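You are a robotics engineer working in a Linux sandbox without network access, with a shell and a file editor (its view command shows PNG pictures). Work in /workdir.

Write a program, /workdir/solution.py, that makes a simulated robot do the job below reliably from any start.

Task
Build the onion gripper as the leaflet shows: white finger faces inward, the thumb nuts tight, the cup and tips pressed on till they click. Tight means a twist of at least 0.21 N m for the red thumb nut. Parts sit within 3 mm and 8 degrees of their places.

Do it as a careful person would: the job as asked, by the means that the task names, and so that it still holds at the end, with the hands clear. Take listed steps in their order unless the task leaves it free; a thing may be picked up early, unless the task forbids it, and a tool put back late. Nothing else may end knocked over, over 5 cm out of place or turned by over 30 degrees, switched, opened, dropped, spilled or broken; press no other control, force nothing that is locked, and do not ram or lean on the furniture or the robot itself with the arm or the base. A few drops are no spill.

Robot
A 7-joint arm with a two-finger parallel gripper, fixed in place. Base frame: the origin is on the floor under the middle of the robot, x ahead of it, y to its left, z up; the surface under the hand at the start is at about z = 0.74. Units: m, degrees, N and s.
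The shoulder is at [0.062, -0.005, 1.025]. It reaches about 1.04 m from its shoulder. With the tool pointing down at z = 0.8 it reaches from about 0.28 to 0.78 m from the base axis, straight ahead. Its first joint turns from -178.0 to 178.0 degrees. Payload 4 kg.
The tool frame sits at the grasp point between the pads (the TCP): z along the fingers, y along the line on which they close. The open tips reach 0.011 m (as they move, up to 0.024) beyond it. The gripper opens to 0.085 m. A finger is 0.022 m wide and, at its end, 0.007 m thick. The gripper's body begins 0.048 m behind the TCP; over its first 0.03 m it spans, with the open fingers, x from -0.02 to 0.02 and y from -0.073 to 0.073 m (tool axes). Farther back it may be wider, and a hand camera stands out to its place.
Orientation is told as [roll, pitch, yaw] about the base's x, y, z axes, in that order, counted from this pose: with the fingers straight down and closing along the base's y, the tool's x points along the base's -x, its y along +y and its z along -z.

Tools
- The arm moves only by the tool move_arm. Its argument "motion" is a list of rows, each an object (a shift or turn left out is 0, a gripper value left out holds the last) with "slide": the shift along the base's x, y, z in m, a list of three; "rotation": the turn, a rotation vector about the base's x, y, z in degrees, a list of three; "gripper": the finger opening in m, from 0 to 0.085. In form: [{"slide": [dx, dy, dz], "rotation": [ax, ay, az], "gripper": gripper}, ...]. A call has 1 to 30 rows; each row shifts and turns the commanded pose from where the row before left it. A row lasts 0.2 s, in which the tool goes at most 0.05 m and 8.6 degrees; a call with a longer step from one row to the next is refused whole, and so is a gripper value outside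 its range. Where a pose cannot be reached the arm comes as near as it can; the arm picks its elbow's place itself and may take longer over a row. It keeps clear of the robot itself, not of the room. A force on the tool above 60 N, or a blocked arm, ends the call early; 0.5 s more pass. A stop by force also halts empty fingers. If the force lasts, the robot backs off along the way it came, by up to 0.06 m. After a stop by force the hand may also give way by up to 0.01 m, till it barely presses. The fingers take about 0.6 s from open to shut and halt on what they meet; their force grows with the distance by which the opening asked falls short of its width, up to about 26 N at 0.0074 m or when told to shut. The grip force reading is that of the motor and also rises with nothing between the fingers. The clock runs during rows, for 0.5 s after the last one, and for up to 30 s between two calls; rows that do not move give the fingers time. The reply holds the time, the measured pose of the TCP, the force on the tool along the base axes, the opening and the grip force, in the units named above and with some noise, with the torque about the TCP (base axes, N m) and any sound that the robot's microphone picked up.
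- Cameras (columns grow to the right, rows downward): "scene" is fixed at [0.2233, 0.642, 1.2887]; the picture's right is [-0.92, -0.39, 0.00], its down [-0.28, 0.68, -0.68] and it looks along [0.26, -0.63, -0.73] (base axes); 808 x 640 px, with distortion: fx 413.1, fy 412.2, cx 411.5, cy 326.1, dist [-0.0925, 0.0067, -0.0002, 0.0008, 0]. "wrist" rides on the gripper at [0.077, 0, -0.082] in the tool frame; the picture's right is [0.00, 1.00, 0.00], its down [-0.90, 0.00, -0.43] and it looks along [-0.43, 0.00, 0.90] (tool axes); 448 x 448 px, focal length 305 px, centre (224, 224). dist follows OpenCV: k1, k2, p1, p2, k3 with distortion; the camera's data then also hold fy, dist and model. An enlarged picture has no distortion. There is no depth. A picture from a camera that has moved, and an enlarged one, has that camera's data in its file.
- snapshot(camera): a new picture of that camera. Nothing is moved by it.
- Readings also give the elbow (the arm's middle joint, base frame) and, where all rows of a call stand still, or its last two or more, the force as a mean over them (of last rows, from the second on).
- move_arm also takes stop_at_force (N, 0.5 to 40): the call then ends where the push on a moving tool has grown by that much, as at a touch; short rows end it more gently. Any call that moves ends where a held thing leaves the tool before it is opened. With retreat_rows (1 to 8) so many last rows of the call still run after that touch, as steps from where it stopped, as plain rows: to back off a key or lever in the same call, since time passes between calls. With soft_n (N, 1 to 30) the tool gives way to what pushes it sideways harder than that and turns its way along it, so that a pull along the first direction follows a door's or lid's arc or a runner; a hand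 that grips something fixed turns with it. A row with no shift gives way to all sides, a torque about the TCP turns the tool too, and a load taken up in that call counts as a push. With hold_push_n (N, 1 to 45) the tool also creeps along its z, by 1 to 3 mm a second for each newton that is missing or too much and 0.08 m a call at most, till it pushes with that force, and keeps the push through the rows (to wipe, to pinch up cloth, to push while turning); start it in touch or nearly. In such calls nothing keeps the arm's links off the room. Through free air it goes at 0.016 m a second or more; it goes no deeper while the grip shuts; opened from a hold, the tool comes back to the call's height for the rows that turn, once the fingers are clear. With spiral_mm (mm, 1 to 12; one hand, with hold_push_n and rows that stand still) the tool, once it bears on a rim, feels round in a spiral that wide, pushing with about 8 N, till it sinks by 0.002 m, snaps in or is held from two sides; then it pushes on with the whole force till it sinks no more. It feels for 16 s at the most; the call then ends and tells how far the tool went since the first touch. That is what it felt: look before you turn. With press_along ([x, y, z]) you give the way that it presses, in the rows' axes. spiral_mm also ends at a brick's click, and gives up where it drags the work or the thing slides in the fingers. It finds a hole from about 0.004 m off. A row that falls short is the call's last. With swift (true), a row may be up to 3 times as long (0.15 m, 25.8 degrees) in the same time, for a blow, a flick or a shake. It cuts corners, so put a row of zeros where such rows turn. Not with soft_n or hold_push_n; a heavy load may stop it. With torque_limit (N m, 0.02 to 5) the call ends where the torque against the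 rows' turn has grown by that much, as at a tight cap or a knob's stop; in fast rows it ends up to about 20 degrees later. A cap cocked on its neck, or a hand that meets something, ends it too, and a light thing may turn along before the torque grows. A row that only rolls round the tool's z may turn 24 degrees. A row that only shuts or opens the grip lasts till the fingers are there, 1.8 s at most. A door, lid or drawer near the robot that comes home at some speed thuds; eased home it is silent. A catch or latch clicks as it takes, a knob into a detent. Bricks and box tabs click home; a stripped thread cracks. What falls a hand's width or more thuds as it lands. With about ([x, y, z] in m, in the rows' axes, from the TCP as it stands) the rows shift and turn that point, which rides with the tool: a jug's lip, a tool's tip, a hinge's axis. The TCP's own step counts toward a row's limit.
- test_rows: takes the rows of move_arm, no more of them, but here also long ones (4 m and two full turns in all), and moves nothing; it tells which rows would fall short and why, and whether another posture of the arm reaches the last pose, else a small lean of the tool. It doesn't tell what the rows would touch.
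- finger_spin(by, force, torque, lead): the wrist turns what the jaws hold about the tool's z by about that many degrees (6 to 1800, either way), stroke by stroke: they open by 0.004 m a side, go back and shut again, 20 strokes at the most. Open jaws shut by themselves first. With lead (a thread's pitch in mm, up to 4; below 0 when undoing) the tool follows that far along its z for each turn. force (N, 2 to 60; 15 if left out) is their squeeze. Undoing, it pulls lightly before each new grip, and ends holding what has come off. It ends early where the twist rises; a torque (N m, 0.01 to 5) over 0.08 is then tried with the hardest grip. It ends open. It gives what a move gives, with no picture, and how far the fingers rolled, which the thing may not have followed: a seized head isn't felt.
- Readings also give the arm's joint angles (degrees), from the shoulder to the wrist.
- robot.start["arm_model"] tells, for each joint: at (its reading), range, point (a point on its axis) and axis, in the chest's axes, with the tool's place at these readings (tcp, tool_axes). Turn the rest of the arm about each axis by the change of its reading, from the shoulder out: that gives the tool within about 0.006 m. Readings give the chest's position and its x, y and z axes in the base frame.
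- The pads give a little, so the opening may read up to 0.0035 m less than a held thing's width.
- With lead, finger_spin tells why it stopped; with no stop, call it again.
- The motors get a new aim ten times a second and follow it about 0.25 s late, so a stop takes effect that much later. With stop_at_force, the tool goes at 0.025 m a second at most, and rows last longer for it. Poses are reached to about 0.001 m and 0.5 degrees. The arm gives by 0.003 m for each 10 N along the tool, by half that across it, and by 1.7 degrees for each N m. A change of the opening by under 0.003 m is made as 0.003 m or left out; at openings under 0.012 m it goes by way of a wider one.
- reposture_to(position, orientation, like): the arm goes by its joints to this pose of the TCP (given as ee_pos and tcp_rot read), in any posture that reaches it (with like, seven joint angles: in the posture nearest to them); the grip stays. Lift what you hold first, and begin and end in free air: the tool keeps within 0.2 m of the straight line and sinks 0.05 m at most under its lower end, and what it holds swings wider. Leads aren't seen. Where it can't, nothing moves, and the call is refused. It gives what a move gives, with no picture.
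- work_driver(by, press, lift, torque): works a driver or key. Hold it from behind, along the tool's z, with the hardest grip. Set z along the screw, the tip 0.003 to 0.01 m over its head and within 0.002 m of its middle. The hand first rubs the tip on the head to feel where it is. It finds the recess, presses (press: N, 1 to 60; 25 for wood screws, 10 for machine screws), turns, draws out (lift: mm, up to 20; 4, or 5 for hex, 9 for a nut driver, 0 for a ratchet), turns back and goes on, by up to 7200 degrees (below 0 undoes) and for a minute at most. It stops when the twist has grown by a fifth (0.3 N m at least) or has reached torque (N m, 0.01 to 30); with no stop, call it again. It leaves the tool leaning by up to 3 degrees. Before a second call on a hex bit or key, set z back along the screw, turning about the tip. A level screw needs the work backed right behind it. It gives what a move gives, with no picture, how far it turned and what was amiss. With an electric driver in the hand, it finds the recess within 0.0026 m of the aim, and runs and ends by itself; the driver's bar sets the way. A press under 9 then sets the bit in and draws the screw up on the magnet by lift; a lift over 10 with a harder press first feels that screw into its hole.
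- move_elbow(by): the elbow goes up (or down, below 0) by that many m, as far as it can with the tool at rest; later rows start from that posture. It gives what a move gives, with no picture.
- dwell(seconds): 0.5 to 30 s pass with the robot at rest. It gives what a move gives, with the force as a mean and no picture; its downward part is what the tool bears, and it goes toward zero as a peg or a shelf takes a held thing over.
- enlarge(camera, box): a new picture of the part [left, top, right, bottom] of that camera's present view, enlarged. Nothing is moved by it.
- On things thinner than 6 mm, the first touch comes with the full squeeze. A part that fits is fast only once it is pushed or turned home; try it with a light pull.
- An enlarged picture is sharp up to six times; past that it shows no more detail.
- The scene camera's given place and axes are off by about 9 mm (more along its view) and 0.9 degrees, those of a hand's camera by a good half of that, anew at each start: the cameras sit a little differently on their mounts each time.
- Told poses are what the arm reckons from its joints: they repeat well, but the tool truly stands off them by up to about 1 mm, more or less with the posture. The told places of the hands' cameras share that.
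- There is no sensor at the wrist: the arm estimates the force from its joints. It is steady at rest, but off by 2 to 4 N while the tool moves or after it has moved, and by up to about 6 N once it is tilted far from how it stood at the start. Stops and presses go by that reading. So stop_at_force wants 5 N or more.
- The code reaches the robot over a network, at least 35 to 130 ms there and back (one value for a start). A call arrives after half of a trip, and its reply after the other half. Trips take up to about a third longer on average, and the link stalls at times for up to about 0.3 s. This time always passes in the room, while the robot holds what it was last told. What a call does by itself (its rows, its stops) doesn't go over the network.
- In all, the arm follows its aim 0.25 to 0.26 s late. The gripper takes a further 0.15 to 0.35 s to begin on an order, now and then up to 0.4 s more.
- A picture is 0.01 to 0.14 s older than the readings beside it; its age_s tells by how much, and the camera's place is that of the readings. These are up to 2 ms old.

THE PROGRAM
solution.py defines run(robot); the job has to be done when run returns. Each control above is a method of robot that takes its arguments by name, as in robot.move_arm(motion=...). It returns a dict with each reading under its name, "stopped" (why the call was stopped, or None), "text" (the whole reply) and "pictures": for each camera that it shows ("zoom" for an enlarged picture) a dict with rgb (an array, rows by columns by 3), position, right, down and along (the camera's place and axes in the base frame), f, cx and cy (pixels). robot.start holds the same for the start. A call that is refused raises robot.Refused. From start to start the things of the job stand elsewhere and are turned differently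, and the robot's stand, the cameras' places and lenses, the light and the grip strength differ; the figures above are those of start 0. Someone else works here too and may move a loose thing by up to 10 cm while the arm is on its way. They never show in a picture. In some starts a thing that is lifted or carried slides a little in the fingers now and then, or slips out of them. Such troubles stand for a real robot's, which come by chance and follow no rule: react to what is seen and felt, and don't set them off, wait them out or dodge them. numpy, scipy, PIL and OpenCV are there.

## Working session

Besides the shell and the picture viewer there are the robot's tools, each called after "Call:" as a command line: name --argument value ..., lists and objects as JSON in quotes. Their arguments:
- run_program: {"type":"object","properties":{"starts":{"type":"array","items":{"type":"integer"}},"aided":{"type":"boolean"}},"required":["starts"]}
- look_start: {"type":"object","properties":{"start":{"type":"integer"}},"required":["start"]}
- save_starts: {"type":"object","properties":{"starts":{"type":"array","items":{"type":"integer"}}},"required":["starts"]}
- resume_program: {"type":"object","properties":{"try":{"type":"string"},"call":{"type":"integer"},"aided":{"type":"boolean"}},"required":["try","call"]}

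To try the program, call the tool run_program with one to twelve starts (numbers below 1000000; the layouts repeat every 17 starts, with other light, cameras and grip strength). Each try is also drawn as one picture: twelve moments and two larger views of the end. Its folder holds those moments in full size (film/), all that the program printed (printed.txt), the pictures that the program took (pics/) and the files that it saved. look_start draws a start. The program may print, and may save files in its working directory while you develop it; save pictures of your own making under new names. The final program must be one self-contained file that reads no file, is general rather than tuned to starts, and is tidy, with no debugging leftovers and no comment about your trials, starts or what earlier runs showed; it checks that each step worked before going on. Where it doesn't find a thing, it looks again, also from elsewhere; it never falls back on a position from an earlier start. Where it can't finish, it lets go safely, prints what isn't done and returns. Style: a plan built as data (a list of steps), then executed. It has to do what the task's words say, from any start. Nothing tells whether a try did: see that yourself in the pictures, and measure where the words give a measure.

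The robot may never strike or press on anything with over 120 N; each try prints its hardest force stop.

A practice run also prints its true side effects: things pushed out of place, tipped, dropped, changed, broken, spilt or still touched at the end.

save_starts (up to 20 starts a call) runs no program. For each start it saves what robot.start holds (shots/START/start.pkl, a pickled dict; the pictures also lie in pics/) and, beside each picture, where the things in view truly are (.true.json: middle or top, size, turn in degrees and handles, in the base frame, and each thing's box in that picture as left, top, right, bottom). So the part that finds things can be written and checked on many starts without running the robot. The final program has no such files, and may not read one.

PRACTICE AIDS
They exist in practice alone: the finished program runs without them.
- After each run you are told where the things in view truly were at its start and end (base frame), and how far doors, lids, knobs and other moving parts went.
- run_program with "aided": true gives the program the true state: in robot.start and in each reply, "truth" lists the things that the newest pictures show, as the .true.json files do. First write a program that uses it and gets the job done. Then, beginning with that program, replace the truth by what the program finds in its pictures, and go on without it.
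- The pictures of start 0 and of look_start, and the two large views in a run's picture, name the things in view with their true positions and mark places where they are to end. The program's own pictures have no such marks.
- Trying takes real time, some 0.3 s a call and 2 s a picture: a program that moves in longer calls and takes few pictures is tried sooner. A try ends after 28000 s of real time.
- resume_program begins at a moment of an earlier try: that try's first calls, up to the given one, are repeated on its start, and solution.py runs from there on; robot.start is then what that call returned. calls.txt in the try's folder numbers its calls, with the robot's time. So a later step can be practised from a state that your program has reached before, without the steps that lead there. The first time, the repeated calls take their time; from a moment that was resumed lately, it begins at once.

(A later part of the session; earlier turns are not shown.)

```bash
cd /workdir; cat dev/e_arm.py; cat dev/g_grips.py
```

```text
# ---------------------------------------------------------------- the arm

FINGERS_DOWN = np.diag([-1.0, 1.0, -1.0])
CAMERA = frame((0.077, 0, -0.082), np.array([[0, -0.903, -0.43], [1, 0, 0], [0, -0.43, 0.903]]))
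CAMERA_LEAN = 25.5                # the tool's lean at which its camera looks straight down
SHOULDER = np.array([0.06, 0, 1.025])
UPPER_ARM, FOREARM, WRIST_TO_TCP = 0.4208, 0.3143, 0.3095
REACH = 0.716                     # from the shoulder to the wrist
BEND = 114                        # the most between the forearm and the tool
WIDE_OPEN = 0.085


class Setback(Exception):
    """A step did not work as meant."""


def hand(position, yaw, lean=0.0):
    """A tool pose. At yaw 0 the camera is at the -x side; `lean` points the fingers towards that side."""
    return frame(position, turn(z=yaw) @ turn(y=lean) @ FINGERS_DOWN)


def hand_yaw(tool):
    return bearing(tool[:3, 1]) - 90


def wrist_of(tool):
    return tool[:3, 3] - WRIST_TO_TCP * tool[:3, 2] - SHOULDER


def winding(tool):
    """The tool's yaw against the arm's direction; the last joint's ends lie near 0 and 360."""
    return (hand_yaw(tool) - bearing(wrist_of(tool))) % 360


def wrist_bend(tool):
    """The angle between the forearm and the tool, with the elbow up."""
    wrist = wrist_of(tool)
    span = np.linalg.norm(wrist)
    pitch = np.arcsin(wrist[2] / span) - np.arccos((FOREARM ** 2 + span ** 2 - UPPER_ARM ** 2) / (2 * FOREARM * span))
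    forearm = heading(bearing(wrist)) * np.cos(pitch) + [0, 0, np.sin(pitch)]
    return np.degrees(np.arccos(forearm @ tool[:3, 2]))


def reachable(tool):
    return 0.28 < np.linalg.norm(wrist_of(tool)) < REACH and 25 < winding(tool) < 335 and wrist_bend(tool) < BEND


def within_reach(tool):
    """The pose, drawn towards the robot as far as the arm's length and the wrist's range ask."""
    wrist = wrist_of(tool)
    inward, radius = -heading(bearing(wrist)), np.linalg.norm(wrist[:2])
    draw = max(0.0, radius - np.sqrt(REACH ** 2 - wrist[2] ** 2))
    while radius - draw > 0.3 and wrist_bend(shifted(tool, *(draw * inward))) > BEND:
        draw += 0.005
    return shifted(tool, *(draw * inward))


def lifted(tool, height):
    return within_reach(shifted(tool, z=height - tool[2, 3])) if height > tool[2, 3] else tool


def tilt_of(tool):
    """How far the tool is from pointing straight down."""
    return 180 - lean_of(tool)


def tip_reach(opening):
    """How far the fingertips stand out beyond the TCP; they swing on an arc."""
    return np.sqrt(0.0575 ** 2 - (opening / 2 - 0.0055) ** 2) - 0.0333


def gripper_solids(opening):
    """The hand as convex solids in the tool frame: the eight of the fingers, then body, wrist, camera and box."""
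    gap, tip = opening / 2 / MM, tip_reach(opening) / MM
    knuckle = 63 + 10 * opening / WIDE_OPEN

    def prism(half_width, corners):
        return np.array([(x, y, z) for x in (-half_width, half_width) for y, z in corners]) * MM

    def box(xs, ys, zs):
        return np.array([(x, y, z) for x in xs for y in ys for z in zs]) * MM

    finger = [box((-11, 11), (gap, gap + 7), (tip - 38, tip)),
              box((-9, 9), (gap + 7, gap + 14), (tip - 42, tip - 4)),
              prism(19.5, [(gap + 2, tip - 38), (gap + 13, tip - 38), (gap + 15, tip - 46), (20, -78), (6, -78)]),
              prism(13.5, [(gap + 14, tip - 42), (gap + 27, tip - 45.5), (gap + 31, tip - 49),
                           (knuckle, -66), (knuckle, -88), (gap + 14, -60)])]
    return (finger + [solid * [1, -1, 1] for solid in finger]
            + [box((-20, 20), (-35, 35), (-85, -48)), box((-33, 33), (-36, 36), (-220, -90)),
               box((60, 106), (-17, 17), (-120, -74)), box((-76, -38), (-19, 19), (-125, -76))])


def between(a, b, share):
    rotation = Rotation.from_matrix(b[:3, :3] @ a[:3, :3].T).as_rotvec() * share
    return frame(a[:3, 3] + share * (b[:3, 3] - a[:3, 3]), Rotation.from_rotvec(rotation).as_matrix() @ a[:3, :3])


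def straight(a, b, step=0.035):
    """Poses from a (left out) to b, a row apart."""
    count = int(max(np.linalg.norm(b[:3, 3] - a[:3, 3]) / step, np.linalg.norm(turn_between(a, b)) / 8)) + 1
    return [between(a, b, (k + 1) / count) for k in range(count)]


class Arm:
    """Moves the tool. `tool` is its measured pose, `aim` the commanded one."""

    def __init__(self, robot):
        self.robot = robot
        self.clicked = False          # whether a snap has been heard since this was last reset
        self.read(robot.start)
        self.aim = self.tool.copy()
        self.held = None              # the part in the hand, with its pose in the tool's frame
        self.held_at = None           # where the hand last was with a part in it

    def read(self, reply):
        self.reply = reply
        rotation = Rotation.from_euler('xyz', reply['tcp_rot'], degrees=True).as_matrix()
        self.tool = frame(reply['ee_pos'], rotation @ FINGERS_DOWN)
        self.opening = reply['grip_width']
        self.force = np.array(reply['contact_force'], float)
        self.stopped = reply['stopped']
        self.clicked |= 'snap' in str(reply.get('heard'))

    def command(self, rows, **options):
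        """Runs rows; tells whether they ran to their end."""
        self.read(self.robot.move_arm(motion=rows, **options))
        if self.held:
            self.held_at = self.tool[:3, 3]
        if self.held and (self.opening < 0.4 * self.held.kind.width * MM or 'left the tool' in str(self.stopped)):
            kind, self.held, self.aim = self.held.kind, None, self.tool.copy()
            raise Setback('the %s slipped out of the hand' % kind.name)
        return not self.stopped

    def follow(self, poses, opening=None, **options):
        """Goes through the poses, a row each; tells whether it got to the last."""
        while poses:
            rows = [{'slide': (b[:3, 3] - a[:3, 3]).tolist(), 'rotation': turn_between(a, b).tolist()}
                    for a, b in zip([self.aim] + poses, poses[:30])]
            if opening is not None:
                rows[0]['gripper'] = float(opening)
            done, last, poses = self.command(rows, **options), poses[len(rows) - 1], poses[30:]
            miss = np.linalg.norm(last[:3, 3] - self.tool[:3, 3])
            self.aim = between(last, self.tool, 1.0 if miss > 0.004 or not done else 0.3)
            if not done or miss > 0.02:
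                return False
            poses = poses and straight(self.aim, poses[0], 0.049) + poses[1:]
        return True

    def move(self, pose, step=0.035, **options):
        return self.follow(straight(self.aim, pose, step), **options)

    def must_follow(self, poses, **options):
        if not self.follow(poses, **options):
            raise Setback('the arm did not get there: %s' % (self.stopped or 'it fell short'))

    def settle(self, pose, within=0.45 * MM):
        """Moves to the pose and corrects what the joints' friction leaves over."""
        self.must_follow(straight(self.aim, pose, 0.012))
        for _ in range(4):
            miss, twist = pose[:3, 3] - self.tool[:3, 3], turn_between(self.tool, pose)
            if np.linalg.norm(miss * [1, 1, 0.5]) < within and np.linalg.norm(twist) < 0.5:
                break
            self.command([{'slide': (0.5 * miss).tolist(), 'rotation': (0.5 * twist).tolist()}])
        self.aim = between(pose, self.tool, 0.3)

    def swing(self, a, b):
        """Poses from a to b round the shoulder, turning the way that the last joint allows."""
        joint = self.reply['joint angles'][6] + 180
        start = joint + wrap(winding(a) - joint)
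        round_by = wrap(bearing(wrist_of(b)) - bearing(wrist_of(a)))
        turn_by = winding(b) - start + round_by
        level_b = frame(b[:3, 3], turn(z=-turn_by) @ b[:3, :3])
        radii = [np.linalg.norm(wrist_of(pose)[:2]) for pose in (a, b)]
        count = int(max(np.linalg.norm(b[:3, 3] - a[:3, 3]) / 0.033,
                        np.hypot(turn_by, np.linalg.norm(turn_between(a, level_b))) / 8)) + 1
        poses = []
        for share in np.arange(1, count + 1) / count:
            pose = between(a, level_b, share)
            pose[:3, :3] = turn(z=share * turn_by) @ pose[:3, :3]
            wrist = (radii[0] + share * (radii[1] - radii[0])) * heading(bearing(wrist_of(a)) + share * round_by)
            pose[:2, 3] += (wrist - wrist_of(pose))[:2]
            poses += straight(poses[-1] if poses else a, pose, 0.048)
        return poses

    def travel(self, pose, height, opening=None):
        """Goes up to the height at least, over, and down to the pose."""
        height = max(height, self.aim[2, 3], pose[2, 3])
        a, b = lifted(self.aim, height), lifted(pose, height)
        up = straight(self.aim, a, 0.025) if height > self.aim[2, 3] else []
        down = straight(b, pose, 0.025) if height > pose[2, 3] else []
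        first, _, third, *_ = self.reply['joint angles']
        wandered = height > SHOULDER[2] - 0.02 and max(abs(first - bearing(wrist_of(self.tool))), abs(third)) > 35
        if opening is not None or wandered:
            self.must_follow(up)
            up = []
        if wandered:
            self.centre_elbow()
        self.must_follow(up + self.swing(a, b) + down, opening=opening)

    def centre_elbow(self):
        """Brings the elbow back over the arm's line, so that the first joint keeps its room to turn."""
        _, shoulder, _, elbow, _, wrist, _ = self.reply['joint angles']
        like = [bearing(wrist_of(self.tool)), abs(shoulder), 0, elbow, 0, wrist, winding(self.tool) - 180]
        position, orientation = self.reply['ee_pos'], self.reply['tcp_rot']
        with suppress(self.robot.Refused):
            self.read(self.robot.reposture_to(position=position, orientation=orientation, like=like))
            self.aim = self.tool.copy()
        note('centred', self.reply['joint angles'], np.round(like))

    def twist(self, angle, centre=None, **options):
        """Turns the tool about the upright line through its TCP, or through the centre."""
        count = int(abs(angle) / (22.6 if centre is None else 8)) + 1
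        pivot = frame(self.aim[:3, 3] if centre is None else centre)
        return self.follow([pivot @ standing(0, 0, 0, angle * (k + 1) / count) @ inverse(pivot) @ self.aim
                            for k in range(count)], **options)

    def feel_in(self, push, width):
        """Presses down and feels round in a spiral (mm) for the way in."""
        self.command([{}] * 3, hold_push_n=push, spiral_mm=width, press_along=[0, 0, -1])
        self.aim = self.tool.copy()

    def grip(self, opening):
        self.command([{'gripper': float(np.clip(opening, 0, WIDE_OPEN))}])
        return self.opening


# ---------------------------------------------------------------- choosing a grip

def surface_points(solids, spacing=0.004):
    """Points along the lines between each solid's corners."""
    points = []
    for corners in solids:
        for k, a in enumerate(corners):
            for b in corners[k + 1:]:
                points.append(np.linspace(a, b, int(np.linalg.norm(b - a) / spacing) + 2))
    points = np.vstack(points)
    return points[np.unique(np.round(points / 0.002), axis=0, return_index=True)[1]]


def clearance(points, things):
    """The least distance from the points to the things, whose solids are taken as prisms from the foot."""
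    least = 0.05
    for thing in things:
        extent = 0.05 + max(2 * thing.kind.half[0], thing.kind.height / 2) * MM
        if np.min(np.linalg.norm(points[::20, :2] - thing.middle()[:2], axis=1)) > extent:
            continue
        local = carry(inverse(thing.pose), points)
        for solid in thing.kind.shape.solids:
            if thing.kind.period:
                beyond = np.abs(local[:, :2]) - solid[:, :2].max(0)
                aside = np.linalg.norm(np.maximum(beyond, 0), axis=1) + np.minimum(beyond.max(1), 0)
            else:
                aside = np.linalg.norm(local[:, :2], axis=1) - solid[:, 0].max()
            along = np.maximum(local[:, 2] - solid[:, 2].max(), -local[:, 2])
            least = min(least, np.maximum(aside, along).min())
    return least


def grip_on(kind, yaw, lean):
    """The tool's pose in the frame of a part that it holds."""
    tool = hand((0, 0, 0), yaw, lean)
    along = tool[:3, 2]
    tip = 0.005 * along * [1, 1, 0] + [0, 0, kind.tips * MM + 0.011 * abs(np.sin(np.radians(lean)))]
    return frame(tip - tip_reach(kind.width * MM) * along, tool[:3, :3])


def plate_grip(yaw, lean, roll):
    """The tool's pose in the plate's frame, with one pad in the middle hole and one on the edge at +y."""
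    rotation = turn(x=-roll) @ hand((0, 0, 0), 0, lean)[:3, :3]
    depth = min(11, 17 - PLATE.width * np.sin(np.radians(roll)) - 11 * np.sin(np.radians(abs(lean))))
    inner_tip = np.array([0, 11.75, PLATE.height]) + rotation[:, 2] * depth
    inner_tip[0] -= rotation[0, 2] * min(depth, PLATE.height) / 2
    position = (inner_tip + rotation[:, 1] * PLATE.width / 2) * MM - rotation[:, 2] * tip_reach(PLATE.width * MM)
    return standing(0, 0, 0, yaw) @ frame(position, rotation)


def window_grip(yaw, lean):
    """The tool's pose in the plate's frame, with a corner of each pad in one of two opposite windows."""
    rotation, depth = hand((0, 0, 0), 0, lean)[:3, :3], 4 + abs(lean) / 10
    corner = np.array([depth / np.tan(np.radians(2 * lean)), 0, PLATE.height - depth])
    position = (corner + 11 * np.sign(lean) * rotation[:, 0]) * MM - rotation[:, 2] * tip_reach(0.08)
    return standing(0, 0, 0, yaw) @ frame(position, rotation)


def grips(kind):
    """The grips to choose from, as groups that differ in yaw only; each with its cost, the cheapest first."""
    if kind is PLATE:
        tilts = sorted(((lean, roll) for lean in (0, 2, -2, 4, -4, 7, -7) for roll in (0, 2, 4, 6, 8, 10, 12)),
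                       key=lambda tilt: np.hypot(*tilt))
        return [(5 * np.hypot(*tilt), [plate_grip(yaw, *tilt) for yaw in range(0, 360, 90)]) for tilt in tilts]
    return [(abs(lean), [grip_on(kind, yaw, lean) for yaw in range(0, 360, 90 if kind.period else 15)])
            for lean in (0, 4, -4, 8, -8, 12, -12, 16, -16, 20, -20, 25, -25, 30, -30)]


def awkwardness(tool, height, hand_points, things):
    """The cost of working at this pose, which is come to from that height; infinite where it can't be done."""
    if not (reachable(tool) and reachable(shifted(tool, z=0.035))):
        return np.inf
    points = carry(tool, hand_points)
    room = clearance(points[points[:, 2] < tool[2, 3] + 0.11], things)
    if room < 0.002:
        return np.inf
    return (3 * max(0.0, 0.012 - room) + 0.6 * apart(lifted(tool, height), tool)) / MM + abs(winding(tool) - 180) / 20


@dataclass
class Move:
    """A way to grip a part that lies anyhow, and to turn it before it is set down."""
    cost: float
    tool: np.ndarray              # the tool's pose as it grips
    held: np.ndarray              # the part's pose in the tool's frame
    rest: np.ndarray              # the part's pose as it is set down on the origin
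    hold: float                   # how far the part reaches in between the pads, in mm
    turns: bool                   # whether the part ends more upright than it was


def best_hold(kind, slant, heights_and_leans):
    """Where a pad, slanted to the part's axis, holds it best and clears the floor in each of the part's poses.

    Each pose is told by the heights of the part's foot and top and by the tool's lean. Returns the hold, the
    place on the axis that the pad's middle line crosses, and how far the pad reaches beyond that (mm).
    """
    places = np.arange(kind.waist[0], kind.waist[1] + 1.0)
    depths = np.full(len(places), 8.0)
    for foot, top, lean in heights_and_leans:
        heights = foot + (top - foot) * places / kind.height
        depths = np.minimum(depths, (heights - 2 - 11 * abs(np.sin(np.radians(lean)))) / np.cos(np.radians(lean)))
    along, slant = places - places[:, None], np.radians(slant)
    within = np.minimum(depths[:, None] + along * np.cos(slant), 11 - np.abs(along * np.sin(slant)))
    holds = np.minimum(np.sort(within)[:, -5], 7) - 0.01 * np.abs(places - places.mean())
    return holds.max(), places[holds.argmax()], depths[holds.argmax()]


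def turning_moves(thing):
    """The moves that stand a part up, then those that turn it half way, then those that only shift it."""
    kind, axis, floor = thing.kind, thing.pose[:3, 2], thing.points()[:, 2].min()
    end_on = abs(axis[2]) > 0.93
    moves = []
    for azimuth in yaw_of(thing.pose) + np.arange(0, 360, 90 if kind.period else 30) if end_on else [bearing(axis)]:
        tilt = wrap(bearing([axis[2], axis @ heading(azimuth)]) - 90) + 90
        plane = turn(z=azimuth) @ turn(y=tilt)
        roll = turn(z=90 * round(yaw_of(plane.T @ thing.pose[:3, :3]) / 90))
        part = frame(thing.middle() - plane[:, 2] * kind.height * MM / 2, plane @ roll)
        askew = abs(axis @ plane[:, 1]) * 100
        goals = ([(0.5 * left, left) for left in np.unique(np.linspace(0, kind.rights, 4)) if left <= abs(tilt)]
                 + ([(100, 90), (110, 100)] if tilt > 135 else []) + [(200, tilt)])
        for cost, goal in goals:
            rest = resting(kind, turn(y=goal) @ roll, np.zeros(2), 0)
            for lean in range(-50, 51, 5):
                after = lean - tilt + goal
                if abs(after) > 55:
                    continue
                hold, place, depth = best_hold(kind, tilt - lean, [
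                    (*(carry(pose, [[0, 0, 0], [0, 0, kind.height * MM]])[:, 2] - level) / MM, angle)
                    for pose, level, angle in ((part, floor, lean), (rest, 0, after))])
                for side, off_centre in product((1, -1), (0, 5, -5) if end_on else [0]) if hold > 1.5 else ():
                    tool = hand(carry(part, [0, 0, place * MM]), azimuth + 90 - 90 * side, side * lean)
                    tool = tool @ frame((off_centre * MM, 0, depth * MM - tip_reach(kind.width * MM)))
                    effort = cost + askew + abs(off_centre) + (lean ** 2 + after ** 2) / 200 - 4 * hold
                    moves.append(Move(effort, tool, inverse(tool) @ part, rest, hold, goal < tilt))
    return sorted(moves, key=lambda move: move.cost)
```

```bash
cd /workdir; ls runs/051_start211 | head; cat runs/051_start211/printed.txt; sed -n 280,345p runs/051_start211/calls.txt | cut -c1-260; cat dev/sol_dev.py
```

```text
calls.txt
film
film.png
pics
printed.txt
solution.py
plate down: the plate does not lie on the sleeves
plate down: the plate does not lie on the sleeves
plate down: the plate does not lie on the sleeves
plate down: the plate does not lie on the sleeves
plate down: the plate does not lie on the sleeves
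plate down: the plate does not lie on the sleeves
Not done: plate down, nut 1 on, nut 1 tight, nut 2 on, nut 2 tight, nut 3 on, nut 3 tight, nut 4 on, nut 4 tight, cup on, cup clicked, tip 1 on, tip 1 clicked, tip 2 on, tip 2 clicked, tip 3 on, tip 3 clicked, tip 4 on, tip 4 clicked
280 331.1 s move_arm
281 332.7 s move_arm
282 334.2 s move_arm
283 334.3 s enlarge
284 334.4 s enlarge
285 335.8 s move_arm
286 335.8 s enlarge
287 336.6 s move_arm
288 339.1 s move_arm
289 339.1 s snapshot
290 339.6 s enlarge
291 340.4 s move_arm
292 342.1 s move_arm
293 342.2 s enlarge
294 343.1 s move_arm
295 343.9 s move_arm
296 344.6 s move_arm
297 345.4 s move_arm
298 346.1 s move_arm
299 347.5 s move_arm
300 349.3 s move_arm
301 349.4 s enlarge
302 350.7 s move_arm
303 354.1 s move_arm
304 354.2 s snapshot
305 355.6 s move_arm
306 356.7 s move_arm
307 356.8 s enlarge
308 357.6 s move_arm
309 360.4 s move_arm
310 360.4 s enlarge
311 361.6 s move_arm
312 361.6 s enlarge
313 363.4 s move_arm
314 364.5 s move_arm
315 365.4 s move_arm
316 365.5 s snapshot
317 367.6 s move_arm
318 369.1 s move_arm
319 369.2 s enlarge
320 374.3 s move_arm
321 376.9 s move_arm
322 380.7 s move_arm
323 382.8 s move_arm
324 385.3 s move_arm
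325 385.4 s enlarge
326 389.0 s move_arm
327 391.5 s move_arm
328 395.2 s move_arm
329 397.6 s move_arm
330 398.7 s move_arm
331 398.8 s enlarge
332 403.6 s move_arm
333 406.2 s move_arm
334 409.9 s move_arm
335 411.7 s move_arm
336 413.1 s move_arm
337 415.4 s move_arm
338 415.5 s enlarge
339 416.4 s move_arm
340 417.2 s move_arm
341 417.2 s enlarge
342 418.2 s move_arm
343 419.1 s move_arm
344 419.2 s enlarge
345 420.0 s move_arm
import sys; sys.path.insert(0,'/workdir/dev')
from dbg import *
import traceback, os
S=load_all(*FILES)
from sol import *
def nut_yaw(robot,b,st):
    t=b.arm.reply.get('truth') or []
    c=[x for x in t if 'nut' in x['name'] and np.linalg.norm(np.array(x['centre'][:2])-(b.bench.palm@st.seat)[:2,3])<0.01]
    return c[0]['yaw'] if c else np.nan
def run(robot):
    t0=time.time(); c0=time.process_time()
    P=Proxy(robot); S.note=P.note
    b=Builder(P); k0=0; P.builder=b; hook_fits(S,P)
    cfg=eval(open('/workdir/dev/cfg.txt').read())
    rec=b.recover
    def recover(step):
        save_state(S,b,P,k,'setback%d.pkl'%P.n); return rec(step)
    b.recover=recover
    try:
        if cfg.get('state'): k0=load_state(S,b,P,cfg['state']); k0=cfg.get('k0',k0)
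        if cfg.get('hook'): exec(open(cfg['hook']).read(),dict(globals(),**locals()))
        for k in range(k0,min(len(PLAN),cfg.get('until',99))):
            if k: save_state(S,b,P,k,'state%02d.pkl'%k)
            st=PLAN[k]; P.note('=====',st.name)
            if st.method in cfg.get('skip',()): continue
            if st.method=='turn_down' and robot.start.get('truth') is not None: y0=nut_yaw(robot,b,st)
            if k==k0 and cfg.get('recover') and b.recover(st): continue
            if not b.perform(st): print('GAVE UP at',st.name); break
            if st.method=='turn_down' and robot.start.get('truth') is not None: P.note('TRUE past seat',(y0-nut_yaw(robot,b,st))%360)
            if k==0: P.note('mount',b.bench.palm[:3,3],yaw_of(b.bench.palm),np.round(b.bench.mount[:3,3]*1000,2),np.round(turn_between(np.eye(4),b.bench.mount),2))
        b.stand_clear(st.kind)
        save_state(S,b,P,k+1,'state%02d.pkl'%(k+1))
    except Exception:
        P.note(traceback.format_exc()); print(traceback.format_exc()[-300:])
    print('real %.0f cpu %.0f'%(time.time()-t0,time.process_time()-c0))
```

```bash
cd /workdir; cp dev/sol_dev.py solution.py; echo "{'until':12}" > dev/cfg.txt; cat dev/dbg.py; cat dev/hook_drop.py; cat dev/f_bench.py
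```

```text
import pickle, sys
from PIL import Image
def load_all(*names):
    g={'__name__':'sol'}
    import types
    m=types.ModuleType('sol'); sys.modules['sol']=m
    src=''.join(open('/workdir/dev/'+n).read() for n in names)
    exec(compile(src,'sol','exec'),m.__dict__)
    return m
def overlay(S,view,shape,pose,scale=2,edges=True,reach=1.0,screens=()):
    import cv2, numpy as np
    im=cv2.resize((np.clip(view.rgb,0,1)*255).astype(np.uint8),None,fx=scale,fy=scale,interpolation=cv2.INTER_CUBIC)
    pts,n,h=S.outline(view,shape,pose)
    for p in view.project(S.carry(pose,pts)): cv2.circle(im,tuple(int(v) for v in p*scale-0.0),1,(255,255,0),-1)
    if edges:
        e=S.find_edges(view,shape,pose,reach)
        for p in e[2]: im[min(int(p[1]*scale),im.shape[0]-1),min(int(p[0]*scale),im.shape[1]-1)]=(255,0,255)
    return im
def tile(ims,n,fn='/workdir/pics/a.png'):
    w=max(i.shape[1] for i in ims); h=max(i.shape[0] for i in ims)
    W=Image.new('RGB',(w*n,h*((len(ims)+n-1)//n)))
    for i,im in enumerate(ims): W.paste(Image.fromarray(im),((i%n)*w,(i//n)*h))
    W.save(fn)
FILES=('a_head.py','b_shapes.py','c_vision.py','d_seek.py','e_arm.py','f_bench.py','g_grips.py','h_build.py')
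import time
class Proxy:
    """counts calls"""
    def __init__(s,robot,n=0): s._r=robot; s.n=n; s.start=robot.start; s.Refused=robot.Refused; s.clock=0
    def __getattr__(s,name):
        f=getattr(s._r,name)
        def call(**k):
            s.n+=1; r=f(**k); s.clock=r.get('clock',s.clock); s.last=r
            with open('trace.txt','a') as t: print(s.n,name,len(k.get('motion',())),{a:b for a,b in k.items() if a!='motion'},r.get('ee_pos'),r.get('tcp_rot'),r.get('contact_force'),r.get('grip_width'),r.get('joint angles'),(r.get('stopped') or '')[:60],file=t)
            for key in r:
                if 'sound' in key or 'heard' in key: s.note('SOUND',key,r[key])
            return r
        return call
    def note(s,*a):
        with open('notes.txt','a') as f: print('[%d %.0fs]'%(s.n,s.clock),*a,file=f)
def kind_of(S,name): return {k.name:k for k in S.KINDS}[name]
def save_state(S,b,P,k,fn):
    KEEP=fn.startswith('setback')
    be=b.bench; T=lambda L:[(t.kind.name,t.pose,t.studied if t.studied and len(L)<99 and KEEP else []) for t in L]
    d={a:v for a,v in be.__dict__.items() if a not in('robot','arm','loose','fitted')}
    pickle.dump(dict(n=P.n,k=k,bench=d,loose=T(be.loose),fitted=T(be.fitted),aim=b.arm.aim,held=T([b.arm.held]) if b.arm.held else None,source=b.source,drawn=b.drawn,rails=b.rails),open(fn,'wb'))
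    P.note('STATE',fn,'call',P.n)
def load_state(S,b,P,fn):
    d=pickle.load(open(fn,'rb')); be=b.bench; T=lambda L:[S.Thing(kind_of(S,n),*p) for n,*p in L]; b.drawn=d.get('drawn',False)
    be.__dict__.update(d['bench']); be.loose=T(d['loose']); be.fitted=T(d['fitted']); b.arm.aim=d['aim']; P.n=d['n']
    b.arm.held=T(d['held'])[0] if d['held'] else None; b.source=d['source']; b.rails=d.get('rails',d['source'])
    return d['k']
def hook_fits(S,P):
    import cv2, numpy as np, os
    fit0=S.fit; os.makedirs('fits',exist_ok=True); cnt=[0]
    def fit(vs,shape,guess,freedom,reaches=(3.0,1.5,0.8)):
        r=fit0(vs,shape,guess,freedom,reaches); v=vs[0]
        caller=sys._getframe(1).f_code.co_name
        if caller=='<genexpr>' and sys._getframe(3).f_code.co_name=='fit_top_layer' and shape is not S.PALM_LIT: caller='fit_top_layer'
        if caller=='<genexpr>' and sys._getframe(4).f_code.co_name=='sight_pin' and getattr(P,'pin_n',0)!=P.n: caller='sight_pin'; P.pin_n=P.n
        if caller not in('seek','<genexpr>','<listcomp>') and len(vs)==1:
            d=dict(v.__dict__); d['rgb']=cv2.imencode('.png',(np.clip(v.rgb,0,1)*255+.5).astype(np.uint8))[1]; d['open']=cv2.imencode('.png',v.open)[1]
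            name=[k for k,o in S.__dict__.items() if o is shape or getattr(o,'shape',None) is shape and isinstance(o,S.Kind)]
            cnt[0]+=1
            pickle.dump(dict(view=d,name=name[0] if name else None,shape=None if name else shape.__dict__,guess=guess,freedom=freedom,reaches=reaches,res=r,tool=P.builder.arm.tool,opening=P.builder.arm.opening),open('fits/%04d_%03d_%s_%s.pkl'%(P.n,cnt[0],caller,name[0] if name else 'x'),'wb'))
        return r
    S.fit=fit
def load_fit(S,fn):
    import cv2, numpy as np
    d=pickle.load(open(fn,'rb')); v=S.View.__new__(S.View); v.__dict__.update(d['view']); v.rgb=cv2.imdecode(v.rgb,1).astype(np.float32)/255
    v.open=cv2.imdecode(v.open,0) if hasattr(v,'open') else np.pad(np.ones((438,438),np.uint8),5)
    if 'screens' in d: v=v.behind(d['screens'])
    d['view']=v
    if d['name']:
        o=getattr(S,d['name']); d['shape']=o.shape if isinstance(o,S.Kind) else o
    else: d['shape']=S.Shape(**d['shape'])
    return d
def load_pic(S,fn,mount=None):
    import json, numpy as np
    p=json.load(open(fn[:-4]+'.json')); p['rgb']=np.array(Image.open(fn).convert('RGB'))
    return S.View(p) if mount is None else S.View(p,mount)
# drops one part on purpose, on the way to the palm or over it
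for _lay in range(99):
    try: os.mkdir('/workdir/dev/slots/%d'%_lay); break
    except FileExistsError: pass
P.note('CONFIG',cfg['drops'][_lay])
_kind,_share,_nth,cfg['until']=cfg['drops'][_lay]
def _install(b=b,P=P,S=S,_kind=_kind,_share=_share,_nth=_nth):
    travel=b.arm.travel; seen=[0]
    def t(pose,height,opening=None):
        arm=b.arm
        if arm.held and arm.held.kind.name==_kind and sys._getframe(1).f_code.co_name=='bring':
            seen[0]+=1
            if seen[0]==_nth and _share=='palm':
                be=b.bench; old=be.palm; be.palm=S.shifted(old,0.04,-0.045)@S.standing(0,0,0,17); P.note('PALM SHIFT')
                pose=S.within_reach(be.palm@S.inverse(old)@pose)
            elif seen[0]==_nth:
                a=S.lifted(arm.aim,height); ps=S.straight(arm.aim,a,0.025)+arm.swing(a,pose)
                if _share>1: ps+=S.straight(ps[-1],ps[-1]@S.frame((0,0.12*(_share-1),0)))
                arm.follow(ps[:max(1,int(len(ps)*_share))]); P.note('DROP',_kind,_share,arm.tool[:3,3])
                P.move_arm(motion=[{'gripper':arm.opening+0.01}]); arm.grip(0.0)
        return travel(pose,height,opening)
    b.arm.travel=t
_install()


# ---------------------------------------------------------------- what is known of the bench

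def solids_of(things):
    return [carry(thing.pose, solid) for thing in things for solid in thing.kind.shape.solids]


def among(thing, others):
    """Whether a part of that kind is at the same place among the others."""
    return any(other.kind is thing.kind and apart(other.pose, thing.pose) < 0.005 for other in others)


class Bench:
    """Looks at the bench with the hand's camera and keeps what it has found."""

    def __init__(self, robot, arm):
        self.robot, self.arm = robot, arm
        self.mount, self.balance = np.eye(4), np.ones(3)
        self.table = 0.74
        self.palm = None
        self.loose = []               # parts still to be fitted
        self.places = []              # where parts have been taken from
        self.fitted = []              # parts on the palm, with poses in its frame

    def view_of(self, picture, past_held):
        """The picture as a view, without what the gripper's fingers and the held part hide."""
        view = View(picture, self.mount, self.balance)
        view.tool = view.told @ inverse(CAMERA)
        held = [self.arm.held] if self.arm.held and past_held else []
        solids = gripper_solids(self.arm.opening)[:8] + solids_of(held)
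        return view.behind([carry(view.tool, solid) for solid in solids])

    def snapshot(self):
        return self.view_of(self.robot.snapshot(camera='wrist')['pictures']['wrist'], True)

    def zoom(self, points, margin, past_held=True):
        """An enlarged view of the points, with a margin in mm."""
        local = carry(inverse(self.arm.tool @ CAMERA @ self.mount), points)
        depths = np.maximum(local[:, 2:], 0.02)
        pixels = 305 * local[:, :2] / depths + 224
        low, high = pixels.min(0), pixels.max(0)
        half = np.clip((high - low).max() / 2 + margin * MM * 305 / depths.min(), 38, 224)
        middle = np.clip((low + high) / 2, half, 448 - half)
        box = [int(v) for v in (*(middle - half), *(middle + half))]
        return self.view_of(self.robot.enlarge(camera='wrist', box=box)['pictures']['zoom'], past_held)

    def close_up(self, kind, pose, margin=8, past_held=True):
        """An enlarged view of a part that is expected at the pose."""
        points = np.vstack(kind.shape.solids)
        points[:, 2] = np.maximum(points[:, 2], kind.shape.above * MM)
        return self.zoom(carry(pose, points), margin, past_held)

    def go_above(self, point, aside=0.0, back=0.03):
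        """Brings the camera over a point, looking down from a height at which the hand clears the leaflet.

        Near the robot it looks at a slant from farther out, so that the arm need not fold up.
        """
        eye = np.array([*point[:2], self.table + 0.4])
        if self.palm is not None:
            away = (eye - self.palm[:3, 3]) * [1, 1, 0]
            eye -= away * max(0.0, 1 - 0.38 / max(np.linalg.norm(away), 0.01))
        direction = bearing(eye - SHOULDER)
        tool = hand((0, 0, 0), direction + 180, CAMERA_LEAN)
        tool[:3, 3] = eye + aside * heading(direction + 90) - back * heading(direction) - (tool @ CAMERA)[:3, 3]
        foot, cramped = frame((*eye[:2], self.table)), max(0.0, 0.35 - wrist_of(tool) @ heading(direction))
        tool = foot @ frame(rotation=turn(*min(100 * cramped, 25) * heading(direction + 90))) @ inverse(foot) @ tool
        self.arm.travel(within_reach(tool), self.carry_height(), None if self.arm.held else WIDE_OPEN)

    def look_down(self, point, radius, aside=0.0):
        """A view of the bench round a point."""
        self.go_above(point, aside)
        return self.zoom(circle(radius / MM, 0) + [*point[:2], self.table], 25)

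    def views_round(self, kind, pose):
        """Enlarged views of a part from three sides."""
        views = []
        for aside, back in ((0.14, 0.0), (0.0, 0.14), (-0.14, 0.0)):
            self.go_above(Thing(kind, pose).middle(), aside, back)
            views.append(self.close_up(kind, pose, 16).behind(self.screens(pose)))
        return views

    def faces_right(self, pose):
        """Whether a finger's white face is where the pose has it; where it is seen edge-on, looks from the side."""
        height = self.carry_height()
        start = lifted(self.arm.aim, height)
        for aside in (0, 0.07, -0.07, 0.14, -0.14):
            if aside:
                self.arm.travel(within_reach(shifted(start, *(aside * pose[:3, 1]))), height)
            shown = face_shows(self.close_up(FINGER, pose).behind(self.screens(pose)), pose)
            note('face', aside, round(shown, 2))
            if abs(shown) > 0.14:
                return shown > 0
        raise Setback('the white face of the finger was not seen')

    def assembly(self):
        return [Thing(thing.kind, self.palm @ thing.pose) for thing in self.fitted]

    def obstacles(self, with_palm=True):
        studs = [Thing(STUD, self.palm @ standing(x * MM, y * MM, 0)) for x, y in CORNERS]
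        return self.loose + self.assembly() + ([Thing(PALM, self.palm)] + studs if with_palm else [])

    def carry_height(self, kind=None):
        """The TCP's height at which the hand passes over everything, with the part that it holds or will hold."""
        arm = self.arm
        tallest = max([self.table + TRAY_FLOOR + FINGER.height * MM]
                      + [thing.points()[:, 2].max() for thing in self.loose + self.assembly()])
        hang = -(arm.held.points() @ arm.tool[2, :3]).min() if arm.held else 0
        return tallest + max(hang, tip_reach(0) + (max(kind.tips, 5) if kind else 5) * MM) + 0.022

    def screens(self, pose):
        """The tall parts that may hide something at the pose."""
        eye = (self.arm.tool @ CAMERA)[:2, 3]
        return solids_of(thing for thing in self.loose + self.assembly()
                         if thing.kind in (FINGER, STEM, CUP, TIP) and apart(thing.pose, pose) > 0.01
                         and lean_of(thing.pose) < 45
                         and np.linalg.norm(thing.pose[:2, 3] - eye) < np.linalg.norm(pose[:2, 3] - eye) + 0.01)

    def known(self, kind):
        return [thing for thing in self.loose if thing.kind is kind]

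    def missing(self, kind):
        return kind.count - sum(thing.kind is kind for thing in self.fitted)

    def level_of(self, kind):
        return self.table + (RAIL_TOP if kind is PLATE else TRAY_FLOOR)

    def over_palm(self, point):
        return np.abs(carry(inverse(self.palm), point)[:2]).max() < 0.08

    def stands(self, thing):
        """Whether the part stands upright on the tray or the table, as it was laid out."""
        return lean_of(thing.pose) < 1 and abs(thing.pose[2, 3] - self.level_of(thing.kind)) < 0.0075

    def surface_at(self, point):
        """The height of the tray, the plate or the palm at the point."""
        layer = self.top_layer()
        tops = [thing.pose[2, 3] + thing.kind.height * MM
                for thing in [Thing(layer.kind, self.palm @ layer.pose)] + self.known(PLATE)
                if np.abs(carry(inverse(thing.pose), point)[:2]).max() < 0.075]
        return max(tops, default=self.table + TRAY_FLOOR)

    def refresh(self, view, centre, radius):
        """Brings the list of the standing parts near the centre up to date."""
        def in_plain_view(thing):
            return (np.linalg.norm(thing.pose[:2, 3] - centre) < radius - 0.005
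                    and view.shows(view.project(thing.points())).all())

        for kind in filter(self.missing, KINDS):
            hints = [old.pose[:2, 3] for old in self.known(kind) if self.stands(old) and in_plain_view(old)]
            found = [thing for thing in seek(view, kind, self.level_of(kind), centre, radius, hints)
                     if not self.over_palm(thing.pose[:3, 3])]
            kept = [old for old in self.known(kind) if old.studied and (not self.stands(old) or among(old, found))]
            found = kept + [new for new in found if clearance(new.middle()[None], kept) > 0.005]
            self.loose = found + [old for old in self.loose if old.kind is not kind or not (
                old in kept or in_plain_view(old) or any(apart(old.pose, new.pose) < 0.015 for new in found))]

    def glance(self, place, radius=0.22):
        """Looks for standing parts from two sides, so that drawings of them drop out; returns the last view."""
        before = self.loose
        self.refresh(self.look_down(place, radius, 0.05), place, radius)
        first, view = self.loose, self.look_down(place, radius, -0.05)
        self.refresh(view, place, radius)
        self.loose = [thing for thing in self.loose
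                      if among(thing, before) or (thing not in first and among(thing, first))]
        return view

    def survey(self, place, kind, radius=0.16):
        """Looks anew at all that stands or lies round a place where something has happened to a part of that kind."""
        self.loose = before = [thing for thing in self.loose
                               if self.stands(thing) or np.linalg.norm(thing.middle()[:2] - place) > radius - 0.02]
        view = self.glance(place, radius)
        disturbed = {kind} | {old.kind for old in before if not among(old, self.loose)}
        self.loose = [thing for thing in self.loose if thing.kind not in disturbed - {SLEEVE} or among(thing, before)]
        for sort in sorted(KINDS, key=lambda sort: sort is not kind):
            blanks = []
            while (len(self.known(sort)) < self.missing(sort) and len(blanks) < 3
                   and (sort in disturbed or sort.shape.colour in HUES)):
                others = [thing for thing in self.loose + self.assembly() if thing.kind is not PLATE or sort is SLEEVE]
                guesses = self.guesses(view.behind(solids_of(others + blanks)), sort, place, radius)
                if not guesses:
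                    break
                views = self.views_round(sort, guesses[0])
                pose, agreement = fit_lying(views, sort, guesses)
                thing = Thing(sort, pose, views)
                note('studied', sort.name, np.round(thing.middle() / MM, 1), 'lean', round(lean_of(pose)), round(bearing(pose[:3, 2])), round(agreement, 2))
                if agreement > (0.62 if sort is SLEEVE else 0.55) and clearance(thing.middle()[None], others) > 0:
                    self.loose.append(thing)
                else:
                    blanks.append(Thing(sort, guesses[0]))

    def guesses(self, view, kind, centre, radius):
        """Poses that a part may have at the place near the centre that looks most like it; the best first."""
        level = self.table + TRAY_FLOOR
        if kind is PLATE:
            return plate_guesses(view, level)
        score, pose = lying_guesses(view, kind, level, centre, radius)[0]
        note('guess', kind.name, round(score, 2), np.round(pose[:3, 3], 3))
        if score < (0.05 if kind is SLEEVE else 0.4):
            return []
        middle = Thing(kind, pose).middle()
        level = self.surface_at(middle)
        centre = view.on_level(view.project(middle), level + 0.012)[:2]
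        return [pose for _, pose in lying_guesses(view, kind, level, centre, 0.012 + kind.height * MM / 5)]

    def find(self, kind):
        """The loose parts of a kind; if none is known, looks for standing ones, then for fallen ones."""
        for look in (self.glance, lambda place: self.survey(place, kind, 0.2)):
            for place in () if self.known(kind) else self.places_to_look(kind, self.level_of(kind)):
                look(place)
                note('looked for', kind.name, np.round(place, 3), [t.kind.name for t in self.loose])
                if self.known(kind):
                    break
        if not self.known(kind):
            raise Setback('no %s was found' % kind.name)
        return self.known(kind)

    def kit_area(self, *more):
        """The outline round the palm, all places where parts are or were, and some more points."""
        corners = carry(self.palm, oblong(150, 150, 0))
        points = [point[:2] for point in (*corners, *self.places, *(thing.middle() for thing in self.loose), *more)]
        return cv2.convexHull(np.array(points, np.float32))[:, 0]

    def free_spots(self, near):
        """Spots among the kit where the picture shows a bare surface; the roomiest first."""
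        view = self.look_down(near, 0.25)
        grey = cv2.GaussianBlur(view.rgb.mean(2), (0, 0), 1.2)
        bare = (cv2.morphologyEx(grey, cv2.MORPH_GRADIENT, np.ones((3, 3))) < 0.012 + 0.03 * grey) & (view.open > 0)
        room = cv2.distanceTransform(bare.astype(np.uint8), cv2.DIST_L2, 5)
        steps = np.arange(-0.24, 0.25, 0.02)
        spots = np.array([(near[0] + x, near[1] + y, self.table + TRAY_FLOOR) for x in steps for y in steps])
        spots = spots[depth_in(self.kit_area(), spots[:, :2]) > 0]
        rooms = view.sample(view.project(spots)[None], room)[0] / view.pixels_per_mm(spots[0])
        merit = np.minimum(rooms, 50) - 40 * np.linalg.norm(spots[:, :2] - near[:2], axis=1)
        return [spots[k] for k in np.argsort(-merit) if rooms[k] > 24 and not self.over_palm(spots[k])]

    def top_layer(self):
        """The palm or, once it is on, the plate, with its pose in the palm's frame."""
        return next((thing for thing in self.fitted if thing.kind is PLATE), Thing(PALM, np.eye(4)))

    def fit_top_layer(self, view, palm, freedom, reaches, lift=0.0):
        """Fits the palm or the plate in a view, past the parts that stand out of it."""
        layer = self.top_layer()
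        guess = shifted(palm @ layer.pose, z=lift)
        floor = guess[2, 3] + layer.kind.height * MM
        solids = solids_of(Thing(thing.kind, palm @ thing.pose) for thing in self.fitted if thing.kind is not PLATE)
        solids = [np.maximum(solid, [-9, -9, floor]) for solid in solids if solid[:, 2].max() > floor]
        looks = [layer.kind.shape] + ([PALM_LIT] if layer.kind is PALM else [])
        return best_of(fit([view.behind(solids)], shape, guess, freedom, reaches) for shape in looks)

    def locate_palm(self, view, near, radius, freedom):
        """The palm's pose within the radius of that one, and the agreement."""
        layer, fits = self.top_layer(), []
        for guess in [near @ layer.pose] + square_guesses(view, layer.kind, near @ layer.pose, radius):
            fits.append(self.fit_top_layer(view, guess @ inverse(layer.pose), freedom, (8, 4, 2, 1)))
            if fits[-1][1] > 0.85:
                break
        pose, agreement = best_of(fits)
        return pose @ inverse(layer.pose), agreement

    def track_palm(self):
        """Brings the palm's pose up to date from where the hand is, or seeks it anew; tells by how much it changed."""
        pose, agreement = self.fit_top_layer(self.snapshot(), self.palm, [5, 5, 1, 0, 0, 3], (4, 2, 1))
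        palm = pose @ inverse(self.top_layer().pose)
        note('palm', np.round((palm[:3, 3] - self.palm[:3, 3]) / MM, 2), round(yaw_of(palm) - yaw_of(self.palm), 2), round(agreement, 2))
        if agreement < 0.55:
            self.find_palm()
            return np.inf
        change, self.palm = apart(palm, self.palm), standing(*palm[:2, 3], self.table, yaw_of(palm))
        return change

    def places_to_look(self, kind, level):
        """Where the scene camera shows something like that part, and in between, places all round."""
        middle = (self.arm.tool if self.palm is None else self.palm)[:2, 3].copy()
        step = 0.2 if self.palm is None else 0.3
        ring = [middle + step * heading(bearing(middle) + angle)[:2] for angle in (90, -90, 45, -45, 135, -135, 0)]
        tried = []
        for fallback in ring + [middle]:
            view = View(self.robot.snapshot(camera='scene')['pictures']['scene'])
            hints = [place for place in likely_places(view, kind, level, middle, 0.6) if place[0] > 0]
            for place in hints[:kind.count + 1] + [fallback]:
                if 0.3 < np.linalg.norm(place) < 1.05 and all(np.linalg.norm(place - old) > 0.1 for old in tried):
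                    tried.append(place)
                    yield place

    def palm_near(self, place):
        """Looks for the palm round the place, and once more from straight above it; tells whether it is there."""
        first = self.palm is None
        freedom = [10, 10, 20, 1, 1, 5] if first else [10, 10, 1, 0, 0, 5]
        for _ in range(2):
            view = self.look_down(place, 0.22)
            if first:
                bright = view.rgb.mean(2) > np.percentile(view.rgb.mean(2), 80)
                pale = view.rgb[bright & (likeness(view.rgb, 'white') > 0.9)]
                self.balance = self.balance * (pale.mean() / pale.mean(0) if len(pale) else 1)
            near = standing(*place, self.table, 0 if first else yaw_of(self.palm))
            palm, agreement = self.locate_palm(view, near, 0.22, freedom)
            note('palm near', np.round(palm[:3, 3], 4), round(yaw_of(palm), 1), round(agreement, 2))
            place = palm[:2, 3]
            if agreement > (0.5 if not first and apart(palm, self.palm) < 0.003 else 0.7):
                self.palm = standing(*place, palm[2, 3] if first else self.table, yaw_of(palm))
                return True
            if agreement < 0.3:
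                break
        return False

    def find_palm(self):
        if self.palm is not None and self.palm_near(self.palm[:2, 3]):
            return
        layer = self.top_layer()
        if not any(map(self.palm_near, self.places_to_look(layer.kind, self.table + layer.pose[2, 3]))):
            raise Setback('the palm was not found')

    def calibrate(self):
        """Finds how the camera sits on the hand, from views of the palm, and the table's height, by a touch."""
        direction = bearing(self.palm[:3, 3] - SHOULDER)
        sights = []
        for wind, lean, distance, aside in ((180, 0, 0.21, 0.06), (180, 0, 0.21, -0.06), (90, 0, 0.3, 0),
                                            (90, 0, 0.19, 0), (270, 0, 0.21, -0.05), (270, 0, 0.21, 0.05)):
            tool = hand((0, 0, 0), direction + wind, lean)
            target = carry(tool @ CAMERA, [aside, -0.25 * distance, distance])
            tool[:3, 3] = carry(self.palm, [0, 0, PALM.height * MM]) - target
            self.arm.travel(within_reach(tool), self.table + 0.145)
            view = self.snapshot()
            pose, agreement = self.locate_palm(view, self.palm, 0.04, [20, 20, 20, 2, 2, 3])
            if agreement > 0.6:
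                sights.append((view, find_edges(view, PALM.shape, pose, 1.0)))
        if len(sights) < 4:
            raise Setback('the palm was not seen well enough to check the camera')
        self.solve_mount(sights)
        spot = min(carry(self.palm, fourfold(np.array([28, 28, PALM.height]) * MM)), key=np.linalg.norm)
        above = hand(spot + [0, 0, tip_reach(0) + 0.016], direction + 180)
        self.arm.travel(above, self.table + 0.13, 0.0)
        if self.arm.move(shifted(above, z=-0.04), 0.002, stop_at_force=7):
            raise Setback('the palm was not felt')
        self.table = self.palm[2, 3] = self.arm.tool[2, 3] - tip_reach(0) - PALM.height * MM
        self.solve_mount(sights)
        self.arm.travel(shifted(above, z=0.08), self.table, WIDE_OPEN)
        if self.track_palm() > 0.004:
            raise Setback('the palm has been moved')

    def solve_mount(self, sights):
        def poses(values):
            return nudged(np.eye(4), values[:6]), nudged(self.palm, [*values[6:8], 0, 0, 0, values[8]])

        def residuals(values):
            mount, palm = poses(values)
            gaps = [soften(misfit(view, edges, palm, view.told @ mount), 0.4) for view, edges in sights]
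            return np.concatenate(gaps + [values / [2, 2, 2, 0.3, 0.3, 0.3, 30, 30, 10]])

        self.mount, self.palm = poses(least_squares(residuals, np.zeros(9), x_scale=1.0).x)
```

Call:
run_program --starts '[211]'

```text
start 211: the program ran to its end; ended at 401 s after 353 calls; force stops 0; side effects: none; picture: runs/052_start211/film.png
truly, at the start (base frame, m): gripper palm middle [0.515, 0.166, 0.774], turned 78.0 degrees; bellows finger middle [0.366, 0.493, 0.791], turned -144.0 degrees; bellows finger middle [0.3, 0.446, 0.791], turned -59.0 degrees; bellows finger middle [0.455, 0.43, 0.791], turned -45.0 degrees; bellows finger middle [0.499, 0.386, 0.791], turned -45.0 degrees; spacer sleeve middle [0.658, 0.075, 0.751], turned -45.0 degrees; spacer sleeve middle [0.701, 0.031, 0.751], turned -45.0 degrees; spacer sleeve middle [0.745, -0.012, 0.751], turned -45.0 degrees; spacer sleeve middle [0.816, -0.066, 0.751], turned -55.0 degrees; suction stem middle [0.347, 0.406, 0.775], turned 152.0 degrees; clamp plate middle [0.811, 0.097, 0.761], turned -45.0 degrees; red thumb nut middle [0.617, 0.034, 0.752], turned -45.0 degrees; finger tip middle [0.268, 0.418, 0.756], turned -45.0 degrees; red thumb nut middle [0.66, -0.01, 0.752], turned -45.0 degrees; finger tip middle [0.296, 0.386, 0.756], turned -150.0 degrees; red thumb nut middle [0.704, -0.053, 0.752], turned -45.0 degrees
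truly, at the end (base frame, m): gripper palm middle [0.515, 0.166, 0.774], turned 78.0 degrees; bellows finger middle [0.467, 0.177, 0.811], turned 78.0 degrees; bellows finger middle [0.506, 0.118, 0.811], turned 168.0 degrees; bellows finger middle [0.564, 0.156, 0.811], turned -102.0 degrees; bellows finger middle [0.525, 0.215, 0.811], turned -12.0 degrees; suction stem middle [0.515, 0.166, 0.795], turned 80.0 degrees; clamp plate middle [0.516, 0.166, 0.793], turned 78.0 degrees; red thumb nut middle [0.617, 0.034, 0.752], turned -45.0 degrees; finger tip middle [0.268, 0.418, 0.756], turned -45.0 degrees; red thumb nut middle [0.66, -0.01, 0.752], turned -45.0 degrees; finger tip middle [0.296, 0.386, 0.756], turned -150.0 degrees; red thumb nut middle [0.704, -0.053, 0.752], turned -45.0 degrees; finger tip middle [0.356, 0.331, 0.756], turned -45.0 degrees; red thumb nut middle [0.748, -0.097, 0.752], turned -45.0 degrees; finger tip middle [0.4, 0.287, 0.756], turned -45.0 degrees; suction cup middle [0.417, 0.365, 0.759], turned -45.0 degrees
plate on: the plate slipped out of the hand
real 234 cpu 36
```

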